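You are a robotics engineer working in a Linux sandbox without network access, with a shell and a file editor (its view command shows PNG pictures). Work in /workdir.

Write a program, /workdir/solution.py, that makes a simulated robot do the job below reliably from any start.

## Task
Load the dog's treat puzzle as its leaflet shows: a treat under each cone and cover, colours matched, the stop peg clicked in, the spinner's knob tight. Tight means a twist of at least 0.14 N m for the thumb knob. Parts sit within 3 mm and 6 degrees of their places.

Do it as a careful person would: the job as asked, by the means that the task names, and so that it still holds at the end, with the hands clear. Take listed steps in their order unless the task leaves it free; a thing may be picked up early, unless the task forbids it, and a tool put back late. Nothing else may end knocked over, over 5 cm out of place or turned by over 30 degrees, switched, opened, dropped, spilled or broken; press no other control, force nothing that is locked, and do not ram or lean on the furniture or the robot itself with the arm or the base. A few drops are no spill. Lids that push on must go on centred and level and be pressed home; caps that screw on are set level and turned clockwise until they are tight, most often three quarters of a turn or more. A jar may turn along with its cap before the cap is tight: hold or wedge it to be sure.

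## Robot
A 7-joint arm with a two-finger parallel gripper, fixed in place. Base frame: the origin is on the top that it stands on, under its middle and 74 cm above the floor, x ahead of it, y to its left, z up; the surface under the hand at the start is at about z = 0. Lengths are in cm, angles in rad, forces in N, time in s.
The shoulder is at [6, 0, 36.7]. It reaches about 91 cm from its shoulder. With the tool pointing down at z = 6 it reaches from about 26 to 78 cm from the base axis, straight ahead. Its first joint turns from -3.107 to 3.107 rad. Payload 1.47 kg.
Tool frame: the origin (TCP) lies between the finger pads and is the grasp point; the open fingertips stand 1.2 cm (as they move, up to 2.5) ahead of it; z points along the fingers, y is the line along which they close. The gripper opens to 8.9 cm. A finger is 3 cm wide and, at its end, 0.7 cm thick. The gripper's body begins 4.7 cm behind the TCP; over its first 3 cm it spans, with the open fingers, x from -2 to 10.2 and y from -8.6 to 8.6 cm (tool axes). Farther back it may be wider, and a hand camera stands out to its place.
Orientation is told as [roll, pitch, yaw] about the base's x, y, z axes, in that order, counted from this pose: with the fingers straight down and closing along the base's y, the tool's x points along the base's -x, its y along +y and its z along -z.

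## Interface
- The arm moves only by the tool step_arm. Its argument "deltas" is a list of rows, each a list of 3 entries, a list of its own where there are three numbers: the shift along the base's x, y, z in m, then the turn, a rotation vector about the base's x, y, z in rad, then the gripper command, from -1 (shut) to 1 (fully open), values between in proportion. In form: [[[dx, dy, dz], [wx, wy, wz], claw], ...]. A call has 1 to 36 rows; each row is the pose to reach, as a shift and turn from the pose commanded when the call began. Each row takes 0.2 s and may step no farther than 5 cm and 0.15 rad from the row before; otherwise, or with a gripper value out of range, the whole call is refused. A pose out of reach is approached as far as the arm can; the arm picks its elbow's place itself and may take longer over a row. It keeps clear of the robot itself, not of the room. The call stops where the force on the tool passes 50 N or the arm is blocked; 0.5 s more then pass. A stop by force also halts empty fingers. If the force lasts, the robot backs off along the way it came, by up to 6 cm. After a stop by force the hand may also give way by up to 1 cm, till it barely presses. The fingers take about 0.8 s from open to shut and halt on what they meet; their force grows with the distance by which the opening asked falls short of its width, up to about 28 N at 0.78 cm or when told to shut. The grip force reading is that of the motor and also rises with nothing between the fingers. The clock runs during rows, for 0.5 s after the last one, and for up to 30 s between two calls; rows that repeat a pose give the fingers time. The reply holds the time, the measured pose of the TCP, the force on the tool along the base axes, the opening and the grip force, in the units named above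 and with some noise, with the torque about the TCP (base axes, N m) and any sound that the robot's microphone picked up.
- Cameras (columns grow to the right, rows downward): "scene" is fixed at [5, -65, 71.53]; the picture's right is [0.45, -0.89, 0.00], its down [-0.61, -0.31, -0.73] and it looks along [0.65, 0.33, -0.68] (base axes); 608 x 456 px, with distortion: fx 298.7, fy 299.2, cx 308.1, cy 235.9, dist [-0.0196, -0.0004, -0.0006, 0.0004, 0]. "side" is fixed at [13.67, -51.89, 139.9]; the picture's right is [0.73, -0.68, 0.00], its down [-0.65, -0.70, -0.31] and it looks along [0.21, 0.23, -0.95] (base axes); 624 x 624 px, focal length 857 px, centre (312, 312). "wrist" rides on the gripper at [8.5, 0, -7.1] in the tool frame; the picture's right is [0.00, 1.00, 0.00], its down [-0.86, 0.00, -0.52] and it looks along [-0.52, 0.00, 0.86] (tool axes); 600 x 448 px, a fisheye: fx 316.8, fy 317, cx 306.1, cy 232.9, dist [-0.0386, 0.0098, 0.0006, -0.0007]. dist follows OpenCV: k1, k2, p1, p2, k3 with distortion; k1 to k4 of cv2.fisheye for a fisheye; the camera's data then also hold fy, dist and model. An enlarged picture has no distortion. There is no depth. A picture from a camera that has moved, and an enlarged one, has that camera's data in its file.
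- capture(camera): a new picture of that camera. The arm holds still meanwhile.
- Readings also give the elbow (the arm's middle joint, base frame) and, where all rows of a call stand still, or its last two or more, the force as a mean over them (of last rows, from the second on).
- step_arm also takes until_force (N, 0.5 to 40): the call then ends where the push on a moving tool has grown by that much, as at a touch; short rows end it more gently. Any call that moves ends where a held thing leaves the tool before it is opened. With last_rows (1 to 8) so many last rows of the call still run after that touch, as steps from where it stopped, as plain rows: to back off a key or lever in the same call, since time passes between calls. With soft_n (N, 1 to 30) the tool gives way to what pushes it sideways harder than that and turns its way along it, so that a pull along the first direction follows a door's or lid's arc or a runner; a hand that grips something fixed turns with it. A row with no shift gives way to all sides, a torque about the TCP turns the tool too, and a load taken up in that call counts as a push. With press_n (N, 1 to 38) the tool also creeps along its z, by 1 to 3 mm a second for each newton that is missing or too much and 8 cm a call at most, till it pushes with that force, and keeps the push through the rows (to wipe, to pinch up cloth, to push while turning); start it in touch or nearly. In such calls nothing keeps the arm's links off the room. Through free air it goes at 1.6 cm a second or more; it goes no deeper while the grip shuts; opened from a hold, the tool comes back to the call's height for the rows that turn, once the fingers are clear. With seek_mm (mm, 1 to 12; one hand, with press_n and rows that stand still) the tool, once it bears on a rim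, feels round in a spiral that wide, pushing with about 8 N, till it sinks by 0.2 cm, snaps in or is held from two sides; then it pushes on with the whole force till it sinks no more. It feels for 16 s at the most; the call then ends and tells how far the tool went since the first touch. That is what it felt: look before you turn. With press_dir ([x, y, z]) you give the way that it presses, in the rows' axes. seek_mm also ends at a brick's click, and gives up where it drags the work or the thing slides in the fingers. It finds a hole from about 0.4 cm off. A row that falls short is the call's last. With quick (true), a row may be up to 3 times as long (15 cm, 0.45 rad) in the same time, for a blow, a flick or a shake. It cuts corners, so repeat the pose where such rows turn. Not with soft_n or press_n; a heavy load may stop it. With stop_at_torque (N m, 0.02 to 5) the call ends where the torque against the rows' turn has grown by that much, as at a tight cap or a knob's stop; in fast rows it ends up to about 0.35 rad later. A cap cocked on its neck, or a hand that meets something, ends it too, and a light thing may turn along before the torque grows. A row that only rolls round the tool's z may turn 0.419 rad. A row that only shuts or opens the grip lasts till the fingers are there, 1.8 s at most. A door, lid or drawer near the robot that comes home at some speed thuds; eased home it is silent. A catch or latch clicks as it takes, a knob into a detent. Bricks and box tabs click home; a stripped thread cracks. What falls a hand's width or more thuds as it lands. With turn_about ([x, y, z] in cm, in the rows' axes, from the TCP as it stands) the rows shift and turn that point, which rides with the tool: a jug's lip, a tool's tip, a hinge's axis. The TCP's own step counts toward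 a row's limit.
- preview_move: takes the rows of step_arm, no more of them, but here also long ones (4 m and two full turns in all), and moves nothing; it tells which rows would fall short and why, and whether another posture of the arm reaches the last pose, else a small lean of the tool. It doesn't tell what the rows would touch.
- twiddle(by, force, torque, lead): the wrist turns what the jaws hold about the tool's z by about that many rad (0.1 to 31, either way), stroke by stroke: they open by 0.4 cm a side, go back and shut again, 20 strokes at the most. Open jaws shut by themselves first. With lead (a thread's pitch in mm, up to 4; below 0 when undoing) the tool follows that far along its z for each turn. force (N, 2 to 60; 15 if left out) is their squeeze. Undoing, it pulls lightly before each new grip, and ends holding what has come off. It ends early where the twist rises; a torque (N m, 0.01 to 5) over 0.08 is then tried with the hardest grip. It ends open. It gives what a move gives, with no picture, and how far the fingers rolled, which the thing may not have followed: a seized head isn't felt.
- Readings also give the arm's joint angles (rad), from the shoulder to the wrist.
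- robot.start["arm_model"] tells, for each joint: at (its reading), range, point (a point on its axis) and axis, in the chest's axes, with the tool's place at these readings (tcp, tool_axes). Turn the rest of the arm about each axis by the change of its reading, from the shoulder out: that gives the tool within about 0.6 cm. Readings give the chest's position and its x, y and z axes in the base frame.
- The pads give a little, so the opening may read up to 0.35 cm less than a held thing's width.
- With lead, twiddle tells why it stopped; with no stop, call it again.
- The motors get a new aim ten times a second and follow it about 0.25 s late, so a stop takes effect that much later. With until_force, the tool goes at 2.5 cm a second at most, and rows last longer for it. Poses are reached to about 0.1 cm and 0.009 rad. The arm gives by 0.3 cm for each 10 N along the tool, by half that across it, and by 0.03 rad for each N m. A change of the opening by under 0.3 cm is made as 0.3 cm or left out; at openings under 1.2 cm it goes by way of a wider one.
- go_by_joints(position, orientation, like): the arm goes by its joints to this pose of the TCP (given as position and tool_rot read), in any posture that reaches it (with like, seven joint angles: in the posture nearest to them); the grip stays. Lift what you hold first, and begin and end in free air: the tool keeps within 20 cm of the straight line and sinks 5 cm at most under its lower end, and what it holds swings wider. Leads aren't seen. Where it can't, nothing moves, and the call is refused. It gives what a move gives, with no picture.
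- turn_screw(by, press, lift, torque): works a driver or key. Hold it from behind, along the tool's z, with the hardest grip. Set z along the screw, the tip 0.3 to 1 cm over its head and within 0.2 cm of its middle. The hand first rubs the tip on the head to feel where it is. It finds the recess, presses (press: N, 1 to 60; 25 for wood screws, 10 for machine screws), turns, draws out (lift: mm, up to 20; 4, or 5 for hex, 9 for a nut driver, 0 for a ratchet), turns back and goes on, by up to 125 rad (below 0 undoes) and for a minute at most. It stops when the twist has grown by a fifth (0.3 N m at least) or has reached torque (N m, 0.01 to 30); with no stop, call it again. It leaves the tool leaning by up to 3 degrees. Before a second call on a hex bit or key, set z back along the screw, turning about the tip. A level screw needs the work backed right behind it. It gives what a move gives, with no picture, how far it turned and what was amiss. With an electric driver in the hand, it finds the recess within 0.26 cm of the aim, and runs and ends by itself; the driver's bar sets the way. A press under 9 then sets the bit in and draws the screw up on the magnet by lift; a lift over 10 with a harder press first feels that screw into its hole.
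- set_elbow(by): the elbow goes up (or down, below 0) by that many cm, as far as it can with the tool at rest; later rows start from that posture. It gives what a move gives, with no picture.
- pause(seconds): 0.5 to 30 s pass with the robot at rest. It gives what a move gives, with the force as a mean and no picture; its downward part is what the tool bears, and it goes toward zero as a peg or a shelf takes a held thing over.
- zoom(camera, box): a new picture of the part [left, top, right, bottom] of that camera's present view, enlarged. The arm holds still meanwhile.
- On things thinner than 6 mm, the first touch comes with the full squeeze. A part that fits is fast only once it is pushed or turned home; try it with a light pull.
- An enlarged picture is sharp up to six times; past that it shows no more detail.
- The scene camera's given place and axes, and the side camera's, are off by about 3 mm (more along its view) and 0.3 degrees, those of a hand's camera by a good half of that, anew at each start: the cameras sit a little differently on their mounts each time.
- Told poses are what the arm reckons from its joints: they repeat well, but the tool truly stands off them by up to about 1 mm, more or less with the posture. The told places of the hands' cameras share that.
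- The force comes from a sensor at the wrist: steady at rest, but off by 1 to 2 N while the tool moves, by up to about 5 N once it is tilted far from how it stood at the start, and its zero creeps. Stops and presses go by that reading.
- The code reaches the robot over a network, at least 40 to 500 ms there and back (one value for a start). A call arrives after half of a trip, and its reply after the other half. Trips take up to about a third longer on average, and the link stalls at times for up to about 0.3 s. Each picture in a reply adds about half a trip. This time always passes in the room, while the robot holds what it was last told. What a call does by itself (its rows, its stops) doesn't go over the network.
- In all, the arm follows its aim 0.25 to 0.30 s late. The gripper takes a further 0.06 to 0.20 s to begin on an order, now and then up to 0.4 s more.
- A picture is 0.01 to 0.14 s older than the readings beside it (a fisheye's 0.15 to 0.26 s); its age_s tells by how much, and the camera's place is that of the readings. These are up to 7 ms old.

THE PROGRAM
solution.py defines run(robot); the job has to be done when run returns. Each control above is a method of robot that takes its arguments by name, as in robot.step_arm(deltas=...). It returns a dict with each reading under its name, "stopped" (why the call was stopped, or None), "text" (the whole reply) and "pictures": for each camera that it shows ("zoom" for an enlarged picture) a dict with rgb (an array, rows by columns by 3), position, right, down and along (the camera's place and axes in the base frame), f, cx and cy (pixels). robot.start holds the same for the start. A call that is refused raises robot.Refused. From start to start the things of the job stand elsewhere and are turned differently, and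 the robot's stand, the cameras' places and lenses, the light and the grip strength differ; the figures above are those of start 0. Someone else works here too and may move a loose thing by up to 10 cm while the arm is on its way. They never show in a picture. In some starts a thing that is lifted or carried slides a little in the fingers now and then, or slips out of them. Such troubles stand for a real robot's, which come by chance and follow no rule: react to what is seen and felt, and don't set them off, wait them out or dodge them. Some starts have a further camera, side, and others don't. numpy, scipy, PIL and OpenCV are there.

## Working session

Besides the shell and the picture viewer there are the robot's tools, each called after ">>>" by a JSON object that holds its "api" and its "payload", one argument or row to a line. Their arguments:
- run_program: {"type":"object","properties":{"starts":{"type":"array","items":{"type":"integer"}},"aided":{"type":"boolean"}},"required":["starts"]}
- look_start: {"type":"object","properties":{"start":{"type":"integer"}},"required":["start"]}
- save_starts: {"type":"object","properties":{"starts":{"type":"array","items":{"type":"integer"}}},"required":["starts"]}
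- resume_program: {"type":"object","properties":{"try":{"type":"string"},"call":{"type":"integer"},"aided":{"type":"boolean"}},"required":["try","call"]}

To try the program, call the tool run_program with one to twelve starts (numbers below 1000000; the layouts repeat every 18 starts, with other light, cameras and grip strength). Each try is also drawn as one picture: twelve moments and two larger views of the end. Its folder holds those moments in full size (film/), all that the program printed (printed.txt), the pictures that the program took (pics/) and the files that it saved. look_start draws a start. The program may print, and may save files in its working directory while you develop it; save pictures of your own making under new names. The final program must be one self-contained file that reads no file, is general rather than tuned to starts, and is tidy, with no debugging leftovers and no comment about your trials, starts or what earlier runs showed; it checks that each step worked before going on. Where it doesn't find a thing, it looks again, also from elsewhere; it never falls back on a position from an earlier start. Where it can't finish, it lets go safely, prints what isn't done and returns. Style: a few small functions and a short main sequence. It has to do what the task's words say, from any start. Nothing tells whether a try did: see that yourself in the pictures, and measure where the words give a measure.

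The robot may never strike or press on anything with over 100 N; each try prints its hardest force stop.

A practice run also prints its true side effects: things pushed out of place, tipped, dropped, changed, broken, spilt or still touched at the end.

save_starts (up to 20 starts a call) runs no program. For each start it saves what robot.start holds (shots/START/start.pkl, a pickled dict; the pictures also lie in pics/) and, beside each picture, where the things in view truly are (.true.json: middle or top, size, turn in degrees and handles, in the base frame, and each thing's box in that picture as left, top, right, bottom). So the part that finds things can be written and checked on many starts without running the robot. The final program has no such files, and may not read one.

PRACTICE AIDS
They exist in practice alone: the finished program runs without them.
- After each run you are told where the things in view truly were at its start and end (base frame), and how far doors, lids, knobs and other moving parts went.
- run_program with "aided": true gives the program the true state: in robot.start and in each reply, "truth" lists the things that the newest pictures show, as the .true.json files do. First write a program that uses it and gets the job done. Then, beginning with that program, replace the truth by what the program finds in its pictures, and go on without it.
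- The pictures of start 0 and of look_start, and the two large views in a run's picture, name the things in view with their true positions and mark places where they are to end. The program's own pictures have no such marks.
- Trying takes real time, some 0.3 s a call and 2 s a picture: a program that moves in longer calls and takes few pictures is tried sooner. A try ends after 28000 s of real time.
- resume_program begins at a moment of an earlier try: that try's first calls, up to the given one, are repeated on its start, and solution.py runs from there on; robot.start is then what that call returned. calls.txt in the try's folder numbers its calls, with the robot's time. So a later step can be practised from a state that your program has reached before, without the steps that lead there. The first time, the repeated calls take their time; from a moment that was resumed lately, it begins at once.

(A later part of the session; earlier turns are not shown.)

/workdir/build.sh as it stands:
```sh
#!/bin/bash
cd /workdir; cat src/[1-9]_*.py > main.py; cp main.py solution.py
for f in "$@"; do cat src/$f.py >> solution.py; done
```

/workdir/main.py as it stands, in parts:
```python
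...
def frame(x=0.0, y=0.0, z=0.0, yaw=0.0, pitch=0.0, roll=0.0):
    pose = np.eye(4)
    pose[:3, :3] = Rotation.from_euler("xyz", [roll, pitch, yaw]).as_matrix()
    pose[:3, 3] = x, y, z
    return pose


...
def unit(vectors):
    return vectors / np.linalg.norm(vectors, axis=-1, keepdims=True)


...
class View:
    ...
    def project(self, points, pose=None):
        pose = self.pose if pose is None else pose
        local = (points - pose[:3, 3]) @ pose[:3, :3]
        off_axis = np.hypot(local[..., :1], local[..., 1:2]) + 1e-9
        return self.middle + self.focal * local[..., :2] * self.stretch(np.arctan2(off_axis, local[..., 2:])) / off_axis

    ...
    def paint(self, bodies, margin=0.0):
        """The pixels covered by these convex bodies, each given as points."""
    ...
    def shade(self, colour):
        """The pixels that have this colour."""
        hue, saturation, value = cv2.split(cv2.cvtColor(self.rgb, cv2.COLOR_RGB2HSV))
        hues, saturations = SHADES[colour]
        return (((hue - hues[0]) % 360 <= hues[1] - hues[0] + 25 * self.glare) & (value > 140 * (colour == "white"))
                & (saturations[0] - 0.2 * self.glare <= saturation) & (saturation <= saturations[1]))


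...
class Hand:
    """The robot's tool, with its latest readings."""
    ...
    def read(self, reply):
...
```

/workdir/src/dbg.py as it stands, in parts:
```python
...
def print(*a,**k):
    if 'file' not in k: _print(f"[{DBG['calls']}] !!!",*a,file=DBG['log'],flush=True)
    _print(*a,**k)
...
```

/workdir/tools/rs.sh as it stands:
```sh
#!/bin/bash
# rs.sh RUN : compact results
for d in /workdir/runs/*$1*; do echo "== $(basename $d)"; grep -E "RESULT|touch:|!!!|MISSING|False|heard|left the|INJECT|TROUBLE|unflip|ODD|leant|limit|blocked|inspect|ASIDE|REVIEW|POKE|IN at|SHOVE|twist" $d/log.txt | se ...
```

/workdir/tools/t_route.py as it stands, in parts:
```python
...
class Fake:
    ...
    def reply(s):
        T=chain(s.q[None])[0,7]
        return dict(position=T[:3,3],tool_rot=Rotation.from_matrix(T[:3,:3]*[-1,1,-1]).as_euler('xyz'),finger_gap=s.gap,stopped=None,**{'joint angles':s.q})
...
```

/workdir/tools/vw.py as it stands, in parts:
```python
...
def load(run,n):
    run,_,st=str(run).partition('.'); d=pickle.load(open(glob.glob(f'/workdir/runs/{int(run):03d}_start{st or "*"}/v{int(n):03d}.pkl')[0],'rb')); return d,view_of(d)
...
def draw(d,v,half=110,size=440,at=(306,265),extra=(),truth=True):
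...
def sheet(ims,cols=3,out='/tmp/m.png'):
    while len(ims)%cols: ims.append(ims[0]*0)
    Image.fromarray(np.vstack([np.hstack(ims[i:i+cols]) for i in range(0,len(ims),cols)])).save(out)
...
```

>>> {"api": "run_program", "payload": {
  "starts": [9,12,13,14,15,16,17],
  "aided": true
}}

```text
start 9: the program ran to its end; ended at 4085 s after 1526 calls; force stops 0; side effects: none; picture: runs/044_start9/film.png
truly, at the start (base frame, cm): puzzle board middle [45.1, -13.6, 2.8], turned 142.0 degrees; liver treat middle [65.8, -8.5, 0.8], turned 149.0 degrees; liver treat middle [76.7, -18.8, 0.8], turned -164.0 degrees; liver treat middle [77.1, -33.2, 0.8], turned -127.0 degrees; liver treat middle [62.6, -25.6, 0.8], turned -97.0 degrees; liver treat middle [71.5, -25.4, 0.8], turned -37.0 degrees; wooden cone middle [59.6, -45.9, 2.6], turned 156.0 degrees; wooden cone middle [72.6, -43.8, 2.6], turned 124.0 degrees; wooden cone middle [62.1, -35.2, 2.6], turned 153.0 degrees; sliding cover middle [27.4, 17.3, 1.7], turned 128.0 degrees; sliding cover middle [46.8, 14.2, 1.7], turned 97.0 degrees; bone spinner middle [20.3, -0.1, 0.8], turned 150.0 degrees; stop peg middle [29.7, 7.7, 1.6], turned 155.0 degrees; thumb knob middle [34.8, 13.1, 1.4], turned 142.0 degrees; puzzle leaflet middle [30.1, -34.2, 13.3], turned 133.0 degrees
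truly, at the end (base frame, cm): puzzle board middle [45.1, -13.6, 2.8], turned 142.0 degrees; liver treat middle [49.8, -18.9, 1.7], turned 122.0 degrees; liver treat middle [42.9, -20.5, 1.7], turned -176.0 degrees; liver treat middle [50.0, -26.0, 1.7], turned 160.0 degrees; liver treat middle [51.7, -10.8, 1.7], turned -4.0 degrees; liver treat middle [58.0, -15.8, 1.7], turned 41.0 degrees; wooden cone middle [59.6, -45.9, 2.6], turned 156.0 degrees; wooden cone middle [72.6, -43.8, 2.6], turned 124.0 degrees; wooden cone middle [62.1, -35.2, 2.6], turned 153.0 degrees; sliding cover middle [57.9, -15.7, 4.4], turned 142.0 degrees; sliding cover middle [51.5, -10.8, 4.4], turned 142.0 degrees; bone spinner middle [20.3, -0.1, 0.8], turned 150.0 degrees; stop peg middle [44.7, -6.1, 3.8], turned -169.0 degrees; thumb knob middle [34.8, 13.1, 1.4], turned 142.0 degrees; puzzle leaflet middle [30.1, -34.2, 13.3], turned 133.0 degrees
Trouble: the green cover slipped out of the fingers.
Trouble: the stop peg slipped out of the fingers.
Trouble: the stop peg could not be picked up.
Trouble: the stop peg could not be picked up.
Trouble: the stop peg could not be picked up.
Trouble: the stop peg could not be picked up.
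Trouble: the stop peg could not be picked up.
Trouble: the stop peg could not be picked up.
Not done: stop peg, purple cone, blue cone, red cone, spinner, thumb knob.

start 12: the program ran to its end; ended at 1440 s after 653 calls; force stops 0; side effects: none; picture: runs/044_start12/film.png
truly, at the start (base frame, cm): puzzle board middle [50.5, -18.8, 2.8], turned -48.0 degrees; liver treat middle [39.2, 4.9, 0.8], turned -11.0 degrees; liver treat middle [22.2, -9.5, 0.8], turned -1.0 degrees; liver treat middle [28.1, -2.7, 0.8], turned 19.0 degrees; liver treat middle [34.2, -6.6, 0.8], turned 62.0 degrees; liver treat middle [36.4, 9.3, 0.8], turned 134.0 degrees; wooden cone middle [40.6, 13.6, 2.6], turned -15.0 degrees; wooden cone middle [22.3, 13.0, 2.6], turned -77.0 degrees; wooden cone middle [49.7, 5.8, 2.6], turned -25.0 degrees; sliding cover middle [61.3, -49.8, 1.7], turned -54.0 degrees; sliding cover middle [64.0, -40.9, 1.7], turned -48.0 degrees; bone spinner middle [79.1, -28.0, 0.8], turned -35.0 degrees; stop peg middle [72.0, -18.7, 1.6], turned -48.0 degrees; thumb knob middle [77.4, -38.3, 1.4], turned -8.0 degrees
truly, at the end (base frame, cm): puzzle board middle [50.5, -18.8, 2.8], turned -48.0 degrees; liver treat middle [38.2, -14.5, 1.7], turned 7.0 degrees; liver treat middle [47.8, -5.6, 1.7], turned 30.0 degrees; liver treat middle [53.9, -12.2, 1.7], turned 16.0 degrees; liver treat middle [46.7, -12.8, 1.7], turned 68.0 degrees; liver treat middle [43.5, -20.4, 1.7], turned 144.0 degrees; wooden cone middle [47.8, -5.7, 5.3], turned -112.0 degrees; wooden cone middle [53.9, -12.4, 5.3], turned -105.0 degrees; wooden cone middle [46.7, -12.7, 5.3], turned -51.0 degrees; sliding cover middle [38.2, -14.4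, 4.4], turned -47.0 degrees; sliding cover middle [43.6, -20.4, 4.4], turned -48.0 degrees; bone spinner middle [59.6, -22.0, 3.5], turned -50.0 degrees; stop peg middle [49.4, -26.8, 3.1], turned 50.0 degrees; thumb knob middle [59.6, -22.0, 5.8], turned -99.0 degrees; puzzle leaflet middle [78.5, 1.7, 13.3], turned -51.0 degrees
Trouble: the treat slipped out of the fingers.
Trouble: the treat slipped out of the fingers.
Trouble: the green cover slipped out of the fingers.
Trouble: the stop peg slipped out of the fingers.
Trouble: the purple cone slipped out of the fingers.
Trouble: the blue cone slipped out of the fingers.
Trouble: the red cone slipped out of the fingers.
Trouble: the spinner slipped out of the fingers.

start 13: the program ran to its end; ended at 753 s after 286 calls; force stops 0; side effects: none; picture: runs/044_start13/film.png
truly, at the start (base frame, cm): puzzle board middle [24.2, -38.9, 2.8], turned -95.0 degrees; liver treat middle [10.4, -15.9, 0.8], turned -86.0 degrees; liver treat middle [17.8, -17.1, 0.8], turned -48.0 degrees; liver treat middle [23.5, -4.5, 0.8], turned -5.0 degrees; liver treat middle [31.3, -15.4, 0.8], turned 51.0 degrees; liver treat middle [23.2, -16.7, 0.8], turned 75.0 degrees; wooden cone middle [35.0, -9.7, 2.6], turned -90.0 degrees; wooden cone middle [22.6, 2.7, 2.6], turned -80.0 degrees; wooden cone middle [38.1, -17.7, 2.6], turned -81.0 degrees; sliding cover middle [22.2, -75.9, 1.7], turned -106.0 degrees; sliding cover middle [5.9, -57.6, 1.7], turned -123.0 degrees; bone spinner middle [37.8, -63.3, 0.8], turned -74.0 degrees; stop peg middle [26.4, -62.7, 1.6], turned -126.0 degrees; thumb knob middle [17.7, -65.5, 1.4], turned -99.0 degrees; puzzle leaflet middle [54.7, -28.2, 13.3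], turned -82.0 degrees
truly, at the end (base frame, cm): puzzle board middle [24.2, -38.9, 2.8], turned -95.0 degrees; liver treat middle [19.9, -50.1, 3.5], turned -121.0 degrees; liver treat middle [18.3, -34.7, 1.7], turned -8.0 degrees; liver treat middle [26.9, -32.1, 3.5], turned 17.0 degrees; liver treat middle [19.1, -27.0, 1.7], turned 30.0 degrees; liver treat middle [25.3, -32.3, 2.1], turned 89.0 degrees; wooden cone middle [35.0, -9.7, 2.6], turned -90.0 degrees; wooden cone middle [22.6, 2.7, 2.6], turned -80.0 degrees; wooden cone middle [38.1, -17.7, 2.6], turned -81.0 degrees; sliding cover middle [22.2, -75.9, 1.7], turned -106.0 degrees; sliding cover middle [5.9, -57.6, 1.7], turned -123.0 degrees; bone spinner middle [37.8, -63.3, 0.8], turned -74.0 degrees; stop peg middle [26.4, -62.7, 1.6], turned -126.0 degrees; thumb knob middle [17.7, -65.5, 1.4], turned -99.0 degrees; puzzle leaflet middle [54.7, -28.2, 13.3], turned -82.0 degrees
Trouble: the treat slipped out of the fingers.
Trouble: the treat is not in its place.
Trouble: the treat is not in its place.
Trouble: the treat is not in its place.
Trouble: a part that was in its place has been disturbed.
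Trouble: there is no free way for the arm.
Trouble: there is no free way for the arm.
Not done: treat, treat, treat, treat, treat, yellow cover, green cover, stop peg, purple cone, blue cone, red cone, spinner, thumb knob.

start 14: the program ran to its end; ended at 1981 s after 726 calls; force stops 0; side effects: none; picture: runs/044_start14/film.png
truly, at the start (base frame, cm): puzzle board middle [28.5, 13.2, 2.8], turned -88.0 degrees; liver treat middle [11.9, 34.3, 0.8], turned -72.0 degrees; liver treat middle [19.2, 36.4, 0.8], turned -18.0 degrees; liver treat middle [20.0, 47.7, 0.8], turned -6.0 degrees; liver treat middle [25.4, 34.6, 0.8], turned 26.0 degrees; liver treat middle [13.2, 27.0, 0.8], turned 66.0 degrees; wooden cone middle [41.5, 37.7, 2.6], turned -112.0 degrees; wooden cone middle [32.9, 41.3, 2.6], turned -86.0 degrees; wooden cone middle [32.3, 34.3, 2.6], turned -82.0 degrees; sliding cover middle [14.9, -24.1, 1.7], turned -93.0 degrees; sliding cover middle [17.2, -11.6, 1.7], turned -122.0 degrees; bone spinner middle [41.1, -13.8, 0.8], turned -95.0 degrees; stop peg middle [27.4, -12.3, 1.6], turned -77.0 degrees; thumb knob middle [32.0, -19.4, 1.4], turned -114.0 degrees; puzzle leaflet middle [58.8, 5.2, 13.3], turned -96.0 degrees
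truly, at the end (base frame, cm): puzzle board middle [28.2, 13.1, 2.8], turned -89.0 degrees; liver treat middle [35.0, 15.7, 1.7], turned -115.0 degrees; liver treat middle [22.0, 16.6, 1.7], turned -92.0 degrees; liver treat middle [29.3, 20.0, 1.7], turned -32.0 degrees; liver treat middle [22.0, 24.5, 1.7], turned -10.0 degrees; liver treat middle [35.0, 24.6, 1.7], turned 15.0 degrees; wooden cone middle [34.7, 24.7, 5.3], turned -5.0 degrees; wooden cone middle [35.0, 15.7, 5.3], turned -118.0 degrees; wooden cone middle [29.3, 20.0, 5.3], turned -88.0 degrees; sliding cover middle [21.8, 24.4, 4.4], turned -89.0 degrees; sliding cover middle [22.0, 16.5, 4.4], turned -89.0 degrees; bone spinner middle [33.0, 4.7, 3.5], turned 91.0 degrees; stop peg middle [22.2, 7.7, 3.1], turned -13.0 degrees; thumb knob middle [33.0, 4.7, 5.8], turned 160.0 degrees; puzzle leaflet middle [58.8, 5.2, 13.3], turned -96.0 degrees
Trouble: the treat slipped out of the fingers.
Trouble: the treat slipped out of the fingers.
Trouble: the yellow cover slipped out of the fingers.
Trouble: the stop peg slipped out of the fingers.
Trouble: the blue cone slipped out of the fingers.
Trouble: the red cone slipped out of the fingers.
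Trouble: the red cone slipped out of the fingers.
Trouble: a part that was in its place has been disturbed.
Trouble: the spinner is not in its place.

start 15: the program ran to its end; ended at 1495 s after 589 calls; force stops 0; side effects: none; picture: runs/044_start15/film.png
truly, at the start (base frame, cm): puzzle board middle [54.3, -13.9, 2.8], turned -46.0 degrees; liver treat middle [28.9, -7.4, 0.8], turned -44.0 degrees; liver treat middle [27.7, -0.2, 0.8], turned -34.0 degrees; liver treat middle [22.7, 4.1, 0.8], turned 50.0 degrees; liver treat middle [37.2, -2.3, 0.8], turned 77.0 degrees; liver treat middle [33.9, 4.2, 0.8], turned 127.0 degrees; wooden cone middle [35.5, 14.8, 2.6], turned -26.0 degrees; wooden cone middle [24.8, 13.6, 2.6], turned -25.0 degrees; wooden cone middle [38.8, 7.5, 2.6], turned -52.0 degrees; sliding cover middle [66.2, -50.0, 1.7], turned -57.0 degrees; sliding cover middle [50.0, -40.4, 1.7], turned -61.0 degrees; bone spinner middle [81.5, -27.0, 0.8], turned -64.0 degrees; stop peg middle [67.7, -31.7, 1.6], turned -25.0 degrees; thumb knob middle [77.1, -40.9, 1.4], turned -62.0 degrees
truly, at the end (base frame, cm): puzzle board middle [54.3, -13.9, 2.8], turned -46.0 degrees; liver treat middle [57.4, -7.4, 1.7], turned -27.0 degrees; liver treat middle [41.9, -9.9, 1.7], turned 13.0 degrees; liver treat middle [50.2, -7.9, 1.7], turned -2.0 degrees; liver treat middle [47.4, -15.7, 1.7], turned 137.0 degrees; liver treat middle [51.1, -0.9, 1.7], turned -171.0 degrees; wooden cone middle [51.2, -0.9, 5.3], turned -56.0 degrees; wooden cone middle [57.4, -7.4, 5.3], turned -59.0 degrees; wooden cone middle [50.3, -8.1, 5.3], turned -79.0 degrees; sliding cover middle [41.8, -9.8, 4.4], turned -46.0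 degrees; sliding cover middle [47.4, -15.7, 4.4], turned -46.0 degrees; bone spinner middle [63.4, -16.9, 3.5], turned -49.0 degrees; stop peg middle [53.5, -22.0, 3.1], turned 91.0 degrees; thumb knob middle [63.5, -16.9, 5.8], turned 17.0 degrees; puzzle leaflet middle [64.6, 10.3, 13.3], turned -51.0 degrees
Trouble: the treat slipped out of the fingers.
Trouble: the treat slipped out of the fingers.
Trouble: the stop peg slipped out of the fingers.
Trouble: the purple cone slipped out of the fingers.
Trouble: the spinner slipped out of the fingers.

start 16: the program ran to its end; ended at 1653 s after 688 calls; force stops 0; side effects: none; picture: runs/044_start16/film.png
truly, at the start (base frame, cm): puzzle board middle [26.1, 21.1, 2.8], turned -78.0 degrees; liver treat middle [18.0, 43.6, 0.8], turned -51.0 degrees; liver treat middle [8.6, 48.1, 0.8], turned -86.0 degrees; liver treat middle [14.5, 58.3, 0.8], turned -21.0 degrees; liver treat middle [25.6, 43.4, 0.8], turned 21.0 degrees; liver treat middle [20.6, 51.2, 0.8], turned 43.0 degrees; wooden cone middle [42.1, 49.5, 2.6], turned -112.0 degrees; wooden cone middle [29.1, 60.5, 2.6], turned -114.0 degrees; wooden cone middle [32.4, 47.6, 2.6], turned -76.0 degrees; sliding cover middle [18.4, -12.4, 1.7], turned -105.0 degrees; sliding cover middle [21.2, -3.6, 1.7], turned -93.0 degrees; bone spinner middle [35.5, -9.5, 0.8], turned -89.0 degrees; stop peg middle [31.9, -0.3, 1.6], turned -81.0 degrees; thumb knob middle [29.3, -11.6, 1.4], turned -86.0 degrees; puzzle leaflet middle [53.8, 11.9, 13.3], turned -89.0 degrees
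truly, at the end (base frame, cm): puzzle board middle [26.1, 21.1, 2.8], turned -78.0 degrees; liver treat middle [25.8, 28.3, 1.7], turned -66.0 degrees; liver treat middle [30.3, 33.8, 1.7], turned -122.0 degrees; liver treat middle [32.2, 24.9, 1.7], turned -60.0 degrees; liver treat middle [17.5, 30.9, 1.7], turned -42.0 degrees; liver treat middle [19.4, 23.3, 1.7], turned -20.0 degrees; wooden cone middle [30.3, 33.8, 5.3], turned -109.0 degrees; wooden cone middle [32.2, 24.9, 5.3], turned 118.0 degrees; wooden cone middle [25.7, 28.2, 5.3], turned -80.0 degrees; sliding cover middle [17.6, 30.8, 4.4], turned -78.0 degrees; sliding cover middle [19.3, 23.3, 4.4], turned -77.0 degrees; bone spinner middle [32.4, 13.8, 3.5], turned 102.0 degrees; stop peg middle [21.2, 14.7, 3.2], turned -63.0 degrees; thumb knob middle [32.3, 13.7, 5.8], turned -53.0 degrees; puzzle leaflet middle [53.8, 11.9, 13.3], turned -89.0 degrees
Trouble: the yellow cover slipped out of the fingers.
Trouble: the yellow cover is not in its place.
Trouble: the blue cone slipped out of the fingers.
Trouble: the red cone slipped out of the fingers.
Trouble: the spinner is not in its place.
Trouble: the thumb knob slipped out of the fingers.

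start 17: the program ran to its end; ended at 1221 s after 484 calls; force stops 0; side effects: none; picture: runs/044_start17/film.png
truly, at the start (base frame, cm): puzzle board middle [52.6, -19.4, 2.8], turned -46.0 degrees; liver treat middle [31.7, -6.4, 0.8], turned -53.0 degrees; liver treat middle [25.2, -14.0, 0.8], turned -11.0 degrees; liver treat middle [22.5, -8.4, 0.8], turned 9.0 degrees; liver treat middle [46.6, 1.5, 0.8], turned 52.0 degrees; liver treat middle [30.2, 8.0, 0.8], turned 130.0 degrees; wooden cone middle [51.0, 7.6, 2.6], turned -40.0 degrees; wooden cone middle [37.5, 14.4, 2.6], turned -19.0 degrees; wooden cone middle [40.3, 4.3, 2.6], turned -37.0 degrees; sliding cover middle [67.7, -50.1, 1.7], turned -16.0 degrees; sliding cover middle [50.8, -41.4, 1.7], turned -57.0 degrees; bone spinner middle [82.1, -24.8, 0.8], turned -68.0 degrees; stop peg middle [65.9, -37.2, 1.6], turned -26.0 degrees; thumb knob middle [77.9, -37.1, 1.4], turned -44.0 degrees
truly, at the end (base frame, cm): puzzle board middle [52.6, -19.4, 2.8], turned -46.0 degrees; liver treat middle [46.0, -20.4, 2.1], turned -15.0 degrees; liver treat middle [45.5, -21.9, 2.1], turned 165.0 degrees; liver treat middle [45.8, -21.1, 5.7], turned 78.0 degrees; liver treat middle [40.2, -15.4, 1.7], turned 168.0 degrees; liver treat middle [45.8, -21.3, 4.1], turned 159.0 degrees; wooden cone middle [51.0, 7.6, 2.6], turned -40.0 degrees; wooden cone middle [37.5, 14.4, 2.6], turned -19.0 degrees; wooden cone middle [40.3, 4.3, 2.6], turned -37.0 degrees; sliding cover middle [67.7, -50.1, 1.7], turned -16.0 degrees; sliding cover middle [50.8, -41.4, 1.7], turned -57.0 degrees; bone spinner middle [82.1, -24.8, 0.8], turned -68.0 degrees; stop peg middle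 [65.9, -37.2, 1.6], turned -26.0 degrees; thumb knob middle [77.9, -37.1, 1.4], turned -44.0 degrees; puzzle leaflet middle [67.9, 12.3, 13.3], turned -41.0 degrees
Trouble: the treat slipped out of the fingers.
Trouble: the treat slipped out of the fingers.
Trouble: the treat is not in its place.
Trouble: the treat is not in its place.
Trouble: the treat is not in its place.
Trouble: no treat was found.
Trouble: no treat was found.
Trouble: no treat was found.
Not done: treat, treat, treat, treat, yellow cover, green cover, stop peg, purple cone, blue cone, red cone, spinner, thumb knob.
```

```bash
cd /workdir; N=60 W=250 tools/rs.sh 044_start13 | grep -v ODD; N=50 W=250 tools/rs.sh 044_start17 | grep -v ODD
```

```text
== 044_start13
[29] seen [0.13 0.08] treat [ 0.09 0.08 -0. ]
[46] seen [ 0.35 -0.04] treat [ 0.23 -0.01 -0. ]
[52] touch: 0.01 F [-0.2 0.1 0.8] psi 1.0 lean -0
[58] seen [ 0.01 -0.01] treat [-0.17 -0.04 -0. ]
[69] INJECT goal treat at [-6.75 1.97 6.22]
[71] !!! Trouble: the treat slipped out of the fingers.
[73] measure: treat MISSING (n33 s0.63 e0.126) err [ 0.57 -0.45 -0.4 ] TILT 90
[76] measure: treat MISSING (n32 s0.62 e0.130) err [ 0.57 -0.37 -0.4 ] TILT 90
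[79] measure: treat MISSING (n39 s0.75 e0.099) err [ 0.57 -0.46 -0.4 ] TILT 90
[87] inspect: treat at [ 26.72 -32.32] (n126 s0.59 e0.124)(n149 s0.70 e0.095)(n147 s0.69 e0.107) known [ 10.37 -15.8 0.8 ] q0.9 err [-0.03 0.1 0. ] ; [23.43 -4.53 0.8 ] q1.0 tilt 0 err [-0.07 -0.03 0. ] ; [ 25.24 -31.64 2.23] q2.0 tilt 31 err [-0.16 
[102] measure: treat MISSING (n30 s0.58 e0.137) err [ 0.57 -0.44 -0.4 ] TILT 90
[105] measure: treat MISSING (n30 s0.58 e0.140) err [ 0.57 -0.37 -0.4 ] TILT 90
[108] measure: treat MISSING (n25 s0.48 e0.167) err [ 0.57 -0.45 -0.4 ] TILT 90
[108] confirm TROUBLE the treat is not in its place (n25 s0.48 e0.167)
[108] !!! Trouble: the treat is not in its place.
[110] measure: treat MISSING (n30 s0.58 e0.140) err [ 0.56 -0.45 -0.4 ] TILT 90
[113] measure: treat MISSING (n27 s0.52 e0.159) err [ 0.57 -0.37 -0.4 ] TILT 90
[116] measure: treat MISSING (n28 s0.54 e0.157) err [ 0.57 -0.43 -0.4 ] TILT 90
[125] inspect: treat at [ 25.97 -32.05] (n42 s0.38 e0.197)(n95 s0.85 e0.071)(n97 s0.77 e0.076) known [ 10.35 -15.76 0.8 ] q1.0 err [-0.05 0.14 0. ] ; [ 26.72 -32.45 3.25] q2.0 tilt 0 err [ 0.02 -0.15 -0.25] TILT 59 truth [([18.3, -34.7, 1.7], 0), ([2
[140] measure: treat MISSING (n13 s0.42 e0.181) err [ 0.65 -0.48 -0.4 ] TILT 90
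[143] measure: treat MISSING (n13 s0.42 e0.192) err [ 0.67 -0.34 -0.4 ] TILT 90
[147] measure: treat MISSING (n12 s0.39 e0.198) err [-0.75 0.3 -1.7 ] TILT 48
[147] confirm TROUBLE the treat is not in its place (n12 s0.39 e0.198)
[147] !!! Trouble: the treat is not in its place.
[149] measure: treat MISSING (n14 s0.45 e0.179) err [-0.75 0.29 -1.7 ] TILT 48
[152] measure: treat MISSING (n4 s0.17 e0.251) err [ 0.64 -0.38 -0.4 ] TILT 90
[155] measure: treat MISSING (n9 s0.30 e0.220) err [-0.74 0.3 -1.7 ] TILT 48
[159] regroup: unflip for [-1.13 39.85 17.15 -1.08 0. -0. ] q [-1.1 -0.18 -0.04 2.16 -0. 1.15 1.09]
[165] inspect: treat at [ 25.95 -32.1 ] (n127 s0.74 e0.090)(n147 s0.84 e0.067)(n145 s0.83 e0.067) known [ 26.72 -32.45 3.25] q2.0 err [ 0.02 -0.05 -0.15] TILT 48 ; [ 25.09 -30.71 4.38] q2.0 tilt 83 err [-0.01 -0.11 -0.02] TILT 100 truth [([25.1, -30.
[170] poke: POKE from [ 27.99 -30.25 4.05] by [-1.6 -2.77 0. ] ended [-0.61 -1. ]
[170] shove: SHOVE treat [ 26.72 -32.45 3.25] to [ 27.38 -31.25 11.43]
[179] inspect: treat at [ 26.72 -32.45] (n136 s0.76 e0.090)(n147 s0.86 e0.071)(n149 s0.85 e0.078) known [ 25.09 -30.71 4.38] q2.0 tilt 83 err [ 0.59 -0.21 0.08] TILT 125 ; [ 26.63 -32.68 3.54] q2.0 tilt 24 err [ 0.03 -0.18 0.14] TILT 50 truth [([24.5
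[184] poke: POKE from [ 25.09 -27.93 4.08] by [-0. -3.2 0. ] ended [-0.13 -2.92]
[184] shove: SHOVE treat [ 25.09 -30.71 4.38] to [ 24.96 -30.85 11.43]
[192] inspect: treat at [ 25.09 -30.71] (n105 s0.72 e0.102)(n132 s0.85 e0.060)(n135 s0.85 e0.060) known [ 24.25 -32.9 4.48] q2.0 tilt 24 err [ 0.15 -0. 0.18] TILT 138 truth [([24.1, -32.9, 4.3], 138), ([18.3, -34.7, 1.7], 0), ([26.9, -32.6, 3.7], 60)
[205] put_aside: ASIDE [-0.56 29.04 8.8 0.61 -0.39 0. ]
[208] seen [0.17 0.08] treat [ 0.09 0.08 -0. ]
[210] seen [ 0.04 -0.01] treat [-0.17 -0.04 -0. ]
[210] review: REVIEW left ['treat', 'treat', 'treat']
[226] measure: treat MISSING (n15 s0.29 e0.219) err [ 0.57 0.25 -0.4 ] TILT 90
[229] measure: treat MISSING (n16 s0.31 e0.220) err [ 0.55 0.33 -0.4 ] TILT 90
[232] measure: treat MISSING (n18 s0.35 e0.204) err [ 0.6 0.24 -0.4 ] TILT 90
[232] confirm TROUBLE the treat is not in its place (n18 s0.35 e0.204)
[232] !!! Trouble: the treat is not in its place.
[234] measure: treat MISSING (n16 s0.31 e0.213) err [ 0.58 0.24 -0.4 ] TILT 90
[238] measure: treat MISSING (n19 s0.37 e0.207) err [ 0.61 0.32 -0.4 ] TILT 90
[241] measure: treat MISSING (n16 s0.31 e0.212) err [ 0.56 0.26 -0.4 ] TILT 90
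[250] inspect: treat at [ 26. -32.06] (n150 s0.70 e0.109)(n154 s0.72 e0.100)(n151 s0.71 e0.102) known truth [([24.7, -30.6, 4.1], 23), ([18.3, -34.7, 1.7], 0), ([26.9, -32.0, 3.5], 50), ([19.1, -27.0, 1.7], 0), ([25.4, -32.3, 2.1], 90)]
[259] inspect: treat at [ 24.2 -38.92] (n142 s0.67 e0.110)(n163 s0.76 e0.085)(n159 s0.74 e0.087) known [ 24.74 -30.48 3.95] q2.0 tilt 90 err [ 0.04 0.12 -0.15] TILT 23 truth [([24.7, -30.6, 4.1], 23), ([18.3, -34.7, 1.7], 0), ([26.9, -32.0, 3.5], 50)
[264] poke: POKE from [ 23.38 -32.83 4.25] by [1.6 2.77 0. ] ended [0.93 1.64]
[264] shove: SHOVE treat [ 24.74 -30.48 3.95] to [ 24.31 -31.19 11.68]
[273] inspect: treat at [ 24.74 -30.48] (n138 s0.64 e0.116)(n171 s0.80 e0.087)(n172 s0.80 e0.085) known [ 26.1 -29.94 4.23] q2.0 tilt 76 err [-0. -0.04 -0.07] TILT 30 truth [([26.1, -29.9, 4.3], 30), ([18.3, -34.7, 1.7], 0), ([26.9, -32.1, 3.5], 47),
[285] put_aside: ASIDE [-1.36 50.95 10.78 1.27 -1.3 -0.03]
[285] regroup TROUBLE there is no free way for the arm 
[285] regroup TROUBLE there is no free way for the arm 
[285] review: REVIEW left ['treat', 'treat', 'treat']
[285] !!! Trouble: a part that was in its place has been disturbed.
[285] regroup TROUBLE there is no free way for the arm 
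[285] !!! Trouble: there is no free way for the arm.
[285] regroup TROUBLE there is no free way for the arm 
== 044_start17
[26] INJECT goal treat at [-11.14 -5.98 5.1 ]
[28] !!! Trouble: the treat slipped out of the fingers.
[33] seen [0.43 0.1 ] treat [ 0.36 0.14 -0. ] BAD
[39] touch: -0.05 F [0.1 0.2 0.5] psi 1.4 lean -0
[45] seen [ 0.08 -0. ] treat [ 0.01 0.06 -0. ]
[47] regroup: unflip for [-0.52 37.66 11.3 1.69 -0.52 0. ] q [-0.68 -0.05 0.03 2.07 0.49 1.36 -2.11]
[49] seen [0.07 0.01] treat [ 0.01 0.06 -0. ]
[49] review: REVIEW left ['treat', 'treat', 'treat']
[59] INJECT goal treat at [-2.87 -6.59 5.4 ]
[61] !!! Trouble: the treat slipped out of the fingers.
[64] measure: treat MISSING (n13 s0.31 e0.209) err [-0.4 -0.85 -0.4 ] TILT 90
[67] measure: treat MISSING (n18 s0.42 e0.185) err [-0.35 -0.83 -0.4 ] TILT 90
[70] measure: treat MISSING (n17 s0.40 e0.199) err [-0.41 -0.9 -0.4 ] TILT 90
[79] inspect: treat at [ 45.72 -22.08] (n103 s0.48 e0.174)(n102 s0.47 e0.170)(n103 s0.48 e0.172) known [ 24.99 -13.87 0.8 ] q1.0 err [-0.21 0.13 -0. ] ; [22.2 -8.38 0.8 ] q0.9 tilt 0 err [-0.3 0.02 0. ] ; [30.1 7.97 0.8 ] q0.9 tilt 0 err [-0.1 -0.03 
[82] regroup: unflip for [-0.63 24.05 10.11 -0.1 0.14 0. ] q [-0.4 -0.07 -0.01 2.03 0.02 1.32 0.09]
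[97] measure: treat MISSING (n23 s0.55 e0.152) err [ 0.2 0.52 -0.4 ] TILT 90
[99] regroup: unflip for [-0.57 45.19 11.3 1.68 -0.52 0. ] q [-0.87 -0.06 0.21 2.08 0.51 1.36 -2.11]
[101] measure: treat MISSING (n22 s0.51 e0.168) err [ 0.19 0.54 -0.4 ] TILT 90
[105] measure: treat MISSING (n25 s0.58 e0.145) err [ 0.22 0.57 -0.4 ] TILT 90
[105] confirm TROUBLE the treat is not in its place (n25 s0.58 e0.145)
[105] !!! Trouble: the treat is not in its place.
[107] measure: treat MISSING (n24 s0.57 e0.142) err [ 0.21 0.57 -0.4 ] TILT 90
[110] measure: treat MISSING (n23 s0.53 e0.157) err [ 0.25 0.58 -0.4 ] TILT 90
[113] measure: treat MISSING (n22 s0.52 e0.154) err [ 0.2 0.55 -0.4 ] TILT 90
[117] regroup: unflip for [-0.59 46.97 17.15 -1.1 0. 0. ] q [-0.5 -0.18 0.09 2.17 0.02 1.16 1.09]
[123] inspect: treat at [ 45.62 -21.23] (n133 s0.62 e0.126)(n152 s0.71 e0.103)(n155 s0.72 e0.104) known [22.35 -8.19 0.8 ] q1.0 err [-0.15 0.21 0. ] ; [30.11 8.02 0.8 ] q1.0 tilt 0 err [-0.09 0.02 0. ] truth [([46.0, -20.4, 2.1], 90), ([45.4, -21.8, 
[139] measure: treat MISSING (n17 s0.38 e0.198) err [-0.22 -0.06 -2.4 ]
[141] regroup: unflip for [-0.57 45.16 11.3 1.68 -0.52 0. ] q [-0.82 -0.06 0.16 2.08 0.5 1.36 -2.11]
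[143] measure: treat MISSING (n22 s0.42 e0.184) err [-0.2 -0.02 -2.4 ]
[147] measure: treat MISSING (n16 s0.34 e0.209) err [-0.18 -0.02 -2.4 ]
[147] confirm TROUBLE the treat is not in its place (n16 s0.34 e0.209)
[147] !!! Trouble: the treat is not in its place.
[149] measure: treat MISSING (n16 s0.35 e0.208) err [-0.22 -0.03 -2.4 ]
[152] measure: treat MISSING (n15 s0.31 e0.215) err [-0.17 -0.01 -2.4 ]
[155] measure: treat MISSING (n17 s0.36 e0.204) err [-0.2 -0.03 -2.4 ]
[159] regroup: unflip for [-0.59 46.97 17.15 -1.1 0. 0. ] q [-0.47 -0.18 0.07 2.17 0.01 1.15 1.09]
[165] inspect: treat at [ 45.62 -21.22] (n103 s0.49 e0.168)(n145 s0.68 e0.112)(n149 s0.70 e0.109) known [22.35 -8.19 0.8 ] q1.0 err [-0.15 0.21 0. ] truth [([46.0, -20.4, 2.1], 90), ([45.4, -21.8, 2.1], 90), ([40.2, -15.4, 1.7], 0), ([45.8, -21.2, 4.
[181] measure: treat MISSING (n9 s0.22 e0.241) err [-0.21 0.04 -2.4 ]
[183] regroup: unflip for [-0.57 45.17 11.3 1.68 -0.52 0. ] q [-0.79 -0.07 0.13 2.09 0.51 1.35 -2.11]
[185] measure: treat MISSING (n7 s0.17 e0.253) err [-0.19 0.06 -2.4 ]
[189] measure: treat MISSING (n10 s0.24 e0.235) err [-0.2 0.05 -2.4 ]
[189] confirm TROUBLE the treat is not in its place (n10 s0.24 e0.235)
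[189] !!! Trouble: the treat is not in its place.
[191] measure: treat MISSING (n11 s0.26 e0.233) err [-0.2 0.06 -2.4 ]
[194] measure: treat MISSING (n14 s0.29 e0.222) err [-0.15 0.08 -2.4 ]
[197] measure: treat MISSING (n10 s0.24 e0.233) err [-0.2 0.06 -2.4 ]
[201] regroup: unflip for [-0.59 46.96 17.15 -1.1 0. 0. ] q [-0.47 -0.18 0.07 2.17 0.02 1.15 1.08]
[208] inspect: treat at [ 45.6 -21.25] (n110 s0.52 e0.167)(n99 s0.46 e0.167)(n109 s0.51 e0.162) known truth [([46.0, -20.4, 2.1], 90), ([45.5, -21.9, 2.1], 90), ([45.8, -21.1, 5.7], 0), ([40.2, -15.4, 1.7], 0), ([45.8, -21.3, 4.1], 0)]
[217] inspect: treat at [ 52.5 -19.46] (n63 s0.35 e0.192)(n86 s0.48 e0.168)(n84 s0.46 e0.168) known truth [([46.0, -20.4, 2.1], 90), ([45.5, -21.9, 2.1], 90), ([45.8, -21.1, 5.7], 0), ([40.2, -15.4, 1.7], 0), ([45.8, -21.3, 4.1], 0)]
```

```bash
cd /workdir; for d in runs/0[2-4]*; do f=$d/log.txt; [ -f $f ] || continue; grep -nE "left the|slipped out" $f | while IFS=: read n rest; do if ! sed -n "$((n>4?n-4:1)),${n}p" $f | grep -q INJECT; then echo "$(basename $d): $(sed -n "$((n>3?n-3:1)),${n}p" $f | grep -E "grip:|check_board|left the|lower|slipped out" | grep -v '!!!' | sed -E 's/ F \[.*//; s/ \(n[0-9].*//; s/gap.*lean/lean/; s/ t=.*//' | cut -c1-110 | tr '\n' '|')"; fi; done; done | grep -v ": $" | awk '!s[$0]++' | cut -c1-300 | head -60
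```

```text
023_start3: [12]   > stopped in row 5: the held thing left the tool|
026_start14: [81] grip: treat True lean -0|[83]   > stopped in row 7: the held thing left the tool|
026_start14: [81] grip: treat True lean -0|[83]   > stopped in row 7: the held thing left the tool|[83] travel TROUBLE the treat slipped out of the fingers |
026_start14: [161] grip: yellow cover True lean -5|[163] travel TROUBLE the yellow cover slipped out of the fingers |
026_start14: [179] grip: yellow cover True lean -1|[181] travel TROUBLE the yellow cover slipped out of the fingers |
026_start14: [196] grip: yellow cover True lean 0|[198] travel TROUBLE the yellow cover slipped out of the fingers |
026_start16: [169] grip: yellow cover True lean -7|[171] travel TROUBLE the yellow cover slipped out of the fingers |
026_start16: [187] grip: yellow cover True lean -1|[189] travel TROUBLE the yellow cover slipped out of the fingers |
026_start16: [204] grip: yellow cover True lean 1|[206] travel TROUBLE the yellow cover slipped out of the fingers |
030_start14: [80] grip: treat True lean -0|[82]   > stopped in row 7: the held thing left the tool|
030_start14: [80] grip: treat True lean -0|[82]   > stopped in row 7: the held thing left the tool|[82] travel TROUBLE the treat slipped out of the fingers |
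030_start17: [179] grip: stop peg True lean 8|[182] check_board: True|[183]   > stopped in row 1: the held thing left the tool|
030_start17: [179] grip: stop peg True lean 8|[182] check_board: True|[183]   > stopped in row 1: the held thing left the tool|[183] lower TROUBLE the stop peg slipped out of the fingers |
030_start17: [182] check_board: True|[183]   > stopped in row 1: the held thing left the tool|[183] lower TROUBLE the stop peg slipped out of the fingers |
033_start17: [264] grip: spinner True lean 37|[265]   > stopped in row 9: the held thing left the tool|
034_start0: [122] grip: treat True lean -0|[124]   > stopped in row 17: the held thing left the tool|
040_start0: [39] grip: stop peg True lean -0|[42] check_board: True|[43]   > stopped in row 3: the held thing left the tool|
040_start0: [39] grip: stop peg True lean -0|[42] check_board: True|[43]   > stopped in row 3: the held thing left the tool|[43] lower TROUBLE the stop peg slipped out of the fingers |
040_start0: [42] check_board: True|[43]   > stopped in row 3: the held thing left the tool|[43] lower TROUBLE the stop peg slipped out of the fingers |
041_start0: [34] grip: blue cone True lean -0|[36]   > stopped in row 14: the held thing left the tool|
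042_start1: [0]   > stopped in row 1: the held thing left the tool|
043_start10: [189]   > stopped in row 1: the held thing left the tool|
044_start14: [231] grip: stop peg True lean -15|[233]   > stopped in row 16: the held thing left the tool|
044_start14: [400] grip: red cone True lean -0|[401]   > stopped in row 10: the held thing left the tool|
044_start14: [418] grip: red cone True lean -37|[420]   > heard: thud | stopped in row 13: the held thing left the tool|
044_start14: [418] grip: red cone True lean -37|[420]   > heard: thud | stopped in row 13: the held thing left the tool|[420] put_aside TROUBLE the red cone slipped out of the fingers |
```

```bash
cd /workdir; N=200 W=230 tools/rs.sh 044_start9 | grep -v ODD | awk '/INJECT.*peg/{p=1} p' | head -36; tail -3 runs/044_start13/q.txt
```

```text
[215] INJECT goal stop peg at [ 5.19 -6.54 4.29]
[217] !!! Trouble: the stop peg slipped out of the fingers.
[220] measure: stop peg MISSING (n36 s0.69 e0.090) err [-0.05 0.51 -0.68] TILT 37
[223] measure: stop peg MISSING (n35 s0.70 e0.115) err [ 0.18 0.65 -0.68] TILT 37
[226] measure: stop peg MISSING (n36 s0.71 e0.092) err [-0.05 0.5 -0.68] TILT 37
[234] inspect: stop peg at [44.91 -5.09] (n162 s0.56 e0.147)(n213 s0.81 e0.068)(n238 s0.92 e0.037) known [44.53 -6.15 3.66] q2.0 tilt 32 err [-0.07 -0.05 -0.14] TILT 37 truth [([44.6, -6.1, 3.8], 37)]
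[237] measure: stop peg MISSING (n68 s0.96 e0.033) err [-0.07 -0.05 -0.14] TILT 37
[237] grip: stop peg False gap 4.23 f 0.0 r39 psi -1.8 lean -17
[246] inspect: stop peg at [44.53 -6.15] (n216 s0.87 e0.060)(n224 s0.89 e0.054)(n225 s0.89 e0.054) known [44.52 -6.17 3.56] q2.0 tilt 32 err [-0.08 -0.07 -0.24] TILT 37 truth [([44.6, -6.1, 3.8], 37)]
[249] measure: stop peg MISSING (n61 s0.91 e0.034) err [-0.08 -0.07 -0.24] TILT 37
[249] grip: stop peg False gap 4.2 f 0.1 r39 psi -1.8 lean -2
[258] inspect: stop peg at [44.52 -6.17] (n190 s0.69 e0.096)(n210 s0.84 e0.060)(n216 s0.84 e0.063) known [44.5 -6.14 3.61] q2.0 tilt 33 err [-0.1 -0.04 -0.19] TILT 37 truth [([44.6, -6.1, 3.8], 37)]
[261] measure: stop peg MISSING (n73 s1.00 e0.020) err [-0.1 -0.04 -0.19] TILT 37
[261] grip: stop peg False gap 4.17 f 0.1 r39 psi -1.6 lean -10
[270] inspect: stop peg at [44.5 -6.14] (n155 s0.53 e0.140)(n228 s0.89 e0.052)(n227 s0.91 e0.052) known [44.39 -6.2 3.6 ] q2.0 tilt 159 err [-0.21 -0.1 -0.2 ] TILT 37 truth [([44.6, -6.1, 3.8], 37)]
[274] poke: POKE from [45.74 -8.53 3.9 ] by [-1.6 2.77 0. ] ended [0.82 0.85]
[274] shove: SHOVE stop peg [44.39 -6.2 3.6 ] to [46.56 -7.68 11.71]
[283] inspect: stop peg at [44.39 -6.2 ] (n161 s0.54 e0.140)(n220 s0.88 e0.060)(n229 s0.90 e0.048) known truth [([44.7, -6.1, 3.8], 35)]
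[291] inspect: stop peg at [ 44.89 -13.69] (n167 s0.57 e0.135)(n214 s0.91 e0.052)(n232 s0.95 e0.035) known truth [([44.7, -6.1, 3.8], 35)]
[300] inspect: stop peg at [58.31 3.75] (n136 s0.66 e0.120)(n123 s0.64 e0.109)(n124 s0.65 e0.111) known [44.81 -6.03 4.06] q2.0 tilt 90 err [0.11 0.07 0.26] TILT 35 truth []
[304] measure: stop peg MISSING (n38 s0.60 e0.113) err [0.11 0.07 0.26] TILT 35
[304] grip: stop peg False gap 4.23 f 0.1 r39 psi -2.1 lean -22
[313] inspect: stop peg at [44.81 -6.03] (n209 s0.72 e0.096)(n222 s0.87 e0.068)(n208 s0.83 e0.054) known truth [([44.7, -6.1, 3.8], 35)]
[322] inspect: stop peg at [ 44.89 -13.69] (n168 s0.57 e0.140)(n213 s0.90 e0.052)(n227 s0.94 e0.039) known truth [([44.7, -6.1, 3.8], 35)]
[330] inspect: stop peg at [58.31 3.75] (n136 s0.68 e0.119)(n182 s0.90 e0.051)(n156 s0.78 e0.087) known [44.33 -6.15 3.53] q2.0 tilt 30 err [-0.37 -0.05 -0.27] TILT 35 truth []
[333] measure: stop peg MISSING (n70 s0.95 e0.029) err [-0.37 -0.05 -0.27] TILT 35
[333] grip: stop peg False gap 4.2 f 0.1 r39 psi -1.4 lean 0
[341] inspect: stop peg at [44.33 -6.15] (n206 s0.75 e0.087)(n217 s0.86 e0.066)(n225 s0.89 e0.044) known truth [([44.7, -6.1, 3.8], 35)]
[349] inspect: stop peg at [ 44.89 -13.69] (n162 s0.55 e0.138)(n219 s0.93 e0.047)(n229 s0.95 e0.037) known truth [([44.7, -6.1, 3.8], 35)]
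[357] inspect: stop peg at [58.31 3.75] (n118 s0.59 e0.119)(n157 s0.81 e0.065)(n123 s0.68 e0.099) known [44.2 -6.15 3.37] q2.0 tilt 24 err [-0.5 -0.05 -0.43] TILT 35 truth []
[360] measure: stop peg MISSING (n39 s0.74 e0.082) err [-0.5 -0.05 -0.43] TILT 35
[360] grip: stop peg False gap 4.2 f 0.0 r38 psi -0.5 lean -1
[369] inspect: stop peg at [44.2 -6.15] (n170 s0.57 e0.144)(n247 s0.96 e0.037)(n246 s0.96 e0.038) known truth [([44.7, -6.1, 3.8], 35)]
[378] regroup: unflip for [-0.34 42.08 17.92 0. -0.26 0. ] q [-0.34 -0.37 0. 2.42 0. 0.83 -0. ]
[380] inspect: stop peg at [ 44.89 -13.69] (n232 s0.94 e0.044)(n212 s0.88 e0.056)(n228 s0.94 e0.042) known truth [([44.7, -6.1, 3.8], 35)]
[388] inspect: stop peg at [58.31 3.75] (n167 s0.72 e0.089)(n155 s0.79 e0.072)(n134 s0.71 e0.100) known [44.78 -6.02 4.06] q2.0 tilt 90 err [0.08 0.08 0.26] TILT 35 truth []
284 747.1 -1.36 50.92 5.76 1.27 -1.3 -0.03 -2.827 1.634 1.047 1.934 -0.115 0.672 -1.986 -20.19 -13.32 32.29
285 748.8 -1.36 50.95 10.78 1.27 -1.3 -0.03 -2.868 1.546 1.112 2.025 -0.087 0.661 -1.922 -20.99 -12.5 35.11
286 753.1 -1.36 50.91 18.73 1.25 -1.31 -0.01 -2.934 1.429 1.241 2.126 -0.033 0.672 -1.815 -21.61 -10.89 39.1
```

```bash
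cd /workdir; export PYTHONPATH=tools:$PYTHONPATH; cat > /tmp/c.py <<'E'
from vw import *
ims=[]
for n in (220,234,237,249,261,369):
    d,v=load('44.9',n); pose=frame(44.6,-6.1,3.8-1.6); inside=v.paint([np.array([44.6,-6.1,3.8])+1.0*unit(np.random.randn(200,3))]); hsv=cv2.cvtColor(v.rgb,cv2.COLOR_RGB2HSV)[inside]
    print(n,np.percentile(hsv,[10,50,90],axis=0).T.ravel(),v.shade('black')[inside].mean(), np.median(v.rgb[inside],0), np.median(d['picture']['rgb'][inside],0))
    ims.append(draw(d,v,60,330,v.project(np.array([[44.6,-6.1,3.8]]))[0],truth=False))
sheet(ims)
E
python3 /tmp/c.py
```

```text
220 [ 36.58 219.91 246.9    0.04   0.08   0.11  26.64  55.61  60.51] 0.5828505214368482 [50.75 52.54 55.61] [56. 51. 52.]
234 [ 33.06 219.51 244.44   0.04   0.08   0.13  27.8   53.62  61.63] 0.6370235934664247 [50.12 51.06 53.62] [55. 50. 50.]
237 [25.74 45.72 72.43  0.04  0.07  0.11 19.84 20.83 21.77] 0.0 [20.77 20.34 19.26] [23. 20. 18.]
249 [30.51 43.21 79.49  0.07  0.12  0.16 18.73 19.47 22.05] 0.06063720452209661 [19.45 18.74 17.21] [21. 18. 16.]
261 [28.48 49.4  71.93  0.05  0.07  0.1  20.62 21.43 22.55] 0.015772870662460567 [21.39 21.08 19.84] [23. 21. 18.]
369 [ 22.14 216.77 259.39   0.02   0.05   0.1   26.24  42.42  56.6 ] 0.3263888888888889 [41.17 41.24 42.42] [45. 40. 40.]
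```

View /tmp/m.png

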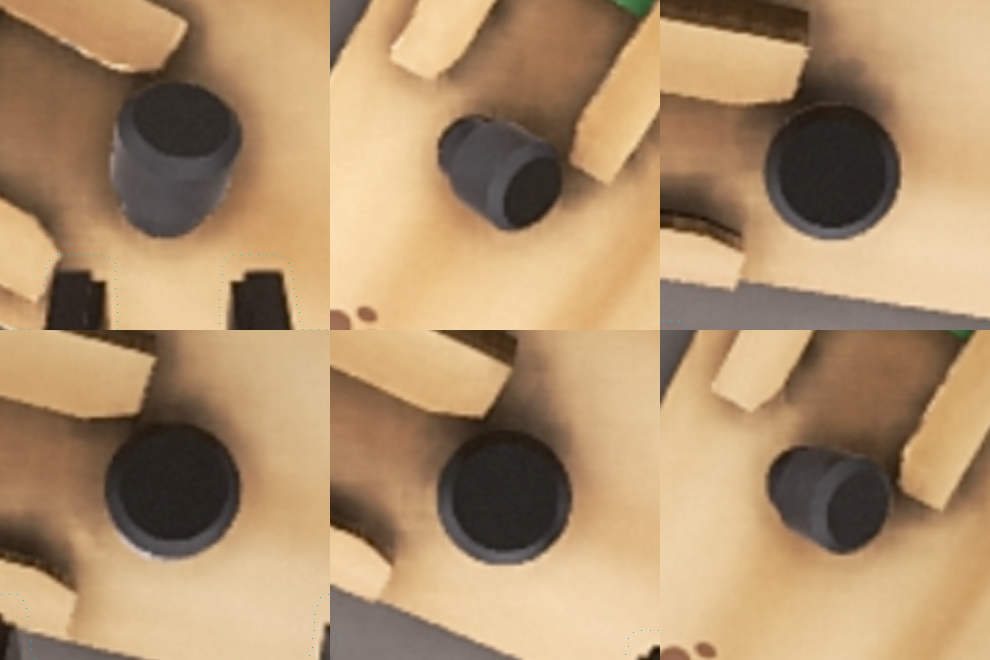

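```bash
cd /workdir; cat src/x_res.py src/x_t.py; cat > src/x_t.py <<'E'

def run(robot):
    h=Hand(robot)
    for by in (10,30,30):
        t=h.reply['time']; r=h.read(robot.set_elbow(by=by)); print(by,r['stopped'],h.joints,r['elbow'],h.posture,r['time']-t,[l for l in r['text'].split('\n') if 'elbow' in l])
E
./build.sh dbg x_t
```

```text
def restore(robot,path,steps_done=None):
    d=pickle.load(open(path,'rb')); w=Worker(robot); s=w.scene; w.hand.mount=d['mount']; s.board=d['board']; s.leaflet=d['leaflet']
    s.loose=[Thing(KINDS[k],p,1) for k,p in d['loose']]; s.fitted=[Thing(KINDS[k],p) for k,p in d['fitted']]
    if steps_done: s.fitted=[g for _,g in STEPS[:steps_done]]
    first=sorted(glob.glob(os.path.dirname(path)+'/v*.pkl'))
    s.homes=[p[:3,3] for k,p in max((pickle.load(open(f,'rb'))['loose'] for f in first[:12]),key=len)]
    if d['load']: w.load=Thing(KINDS[d['load'][0]],d['load'][1]); k=w.load.kind; w.hand.claw=2*(k.width-k.squeeze)/FULL_GAP-1
    else: w.hand.claw=2*w.hand.gap/FULL_GAP-1
    return w
import glob,os

CASES={539.2:('034_start0/v237',7),593.5:('034_start4/v293',7),1049.7:('034_start1/v490',10),861.7:('034_start0/v372',9)}
def run(robot):
    key=min(CASES,key=lambda t:abs(t-robot.start['time'])); name,k=CASES[key]
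    w=restore(robot,f'/workdir/runs/{name}.pkl',k); hand=w.hand; kind=STEPS[k][1].kind
    try:
        w.load=None; w.lost[kind]=apply(w.scene.board,STEPS[k][1].middle())[0]
        carry_out(w,*STEPS[k])
    except Exception: print(traceback.format_exc())
```

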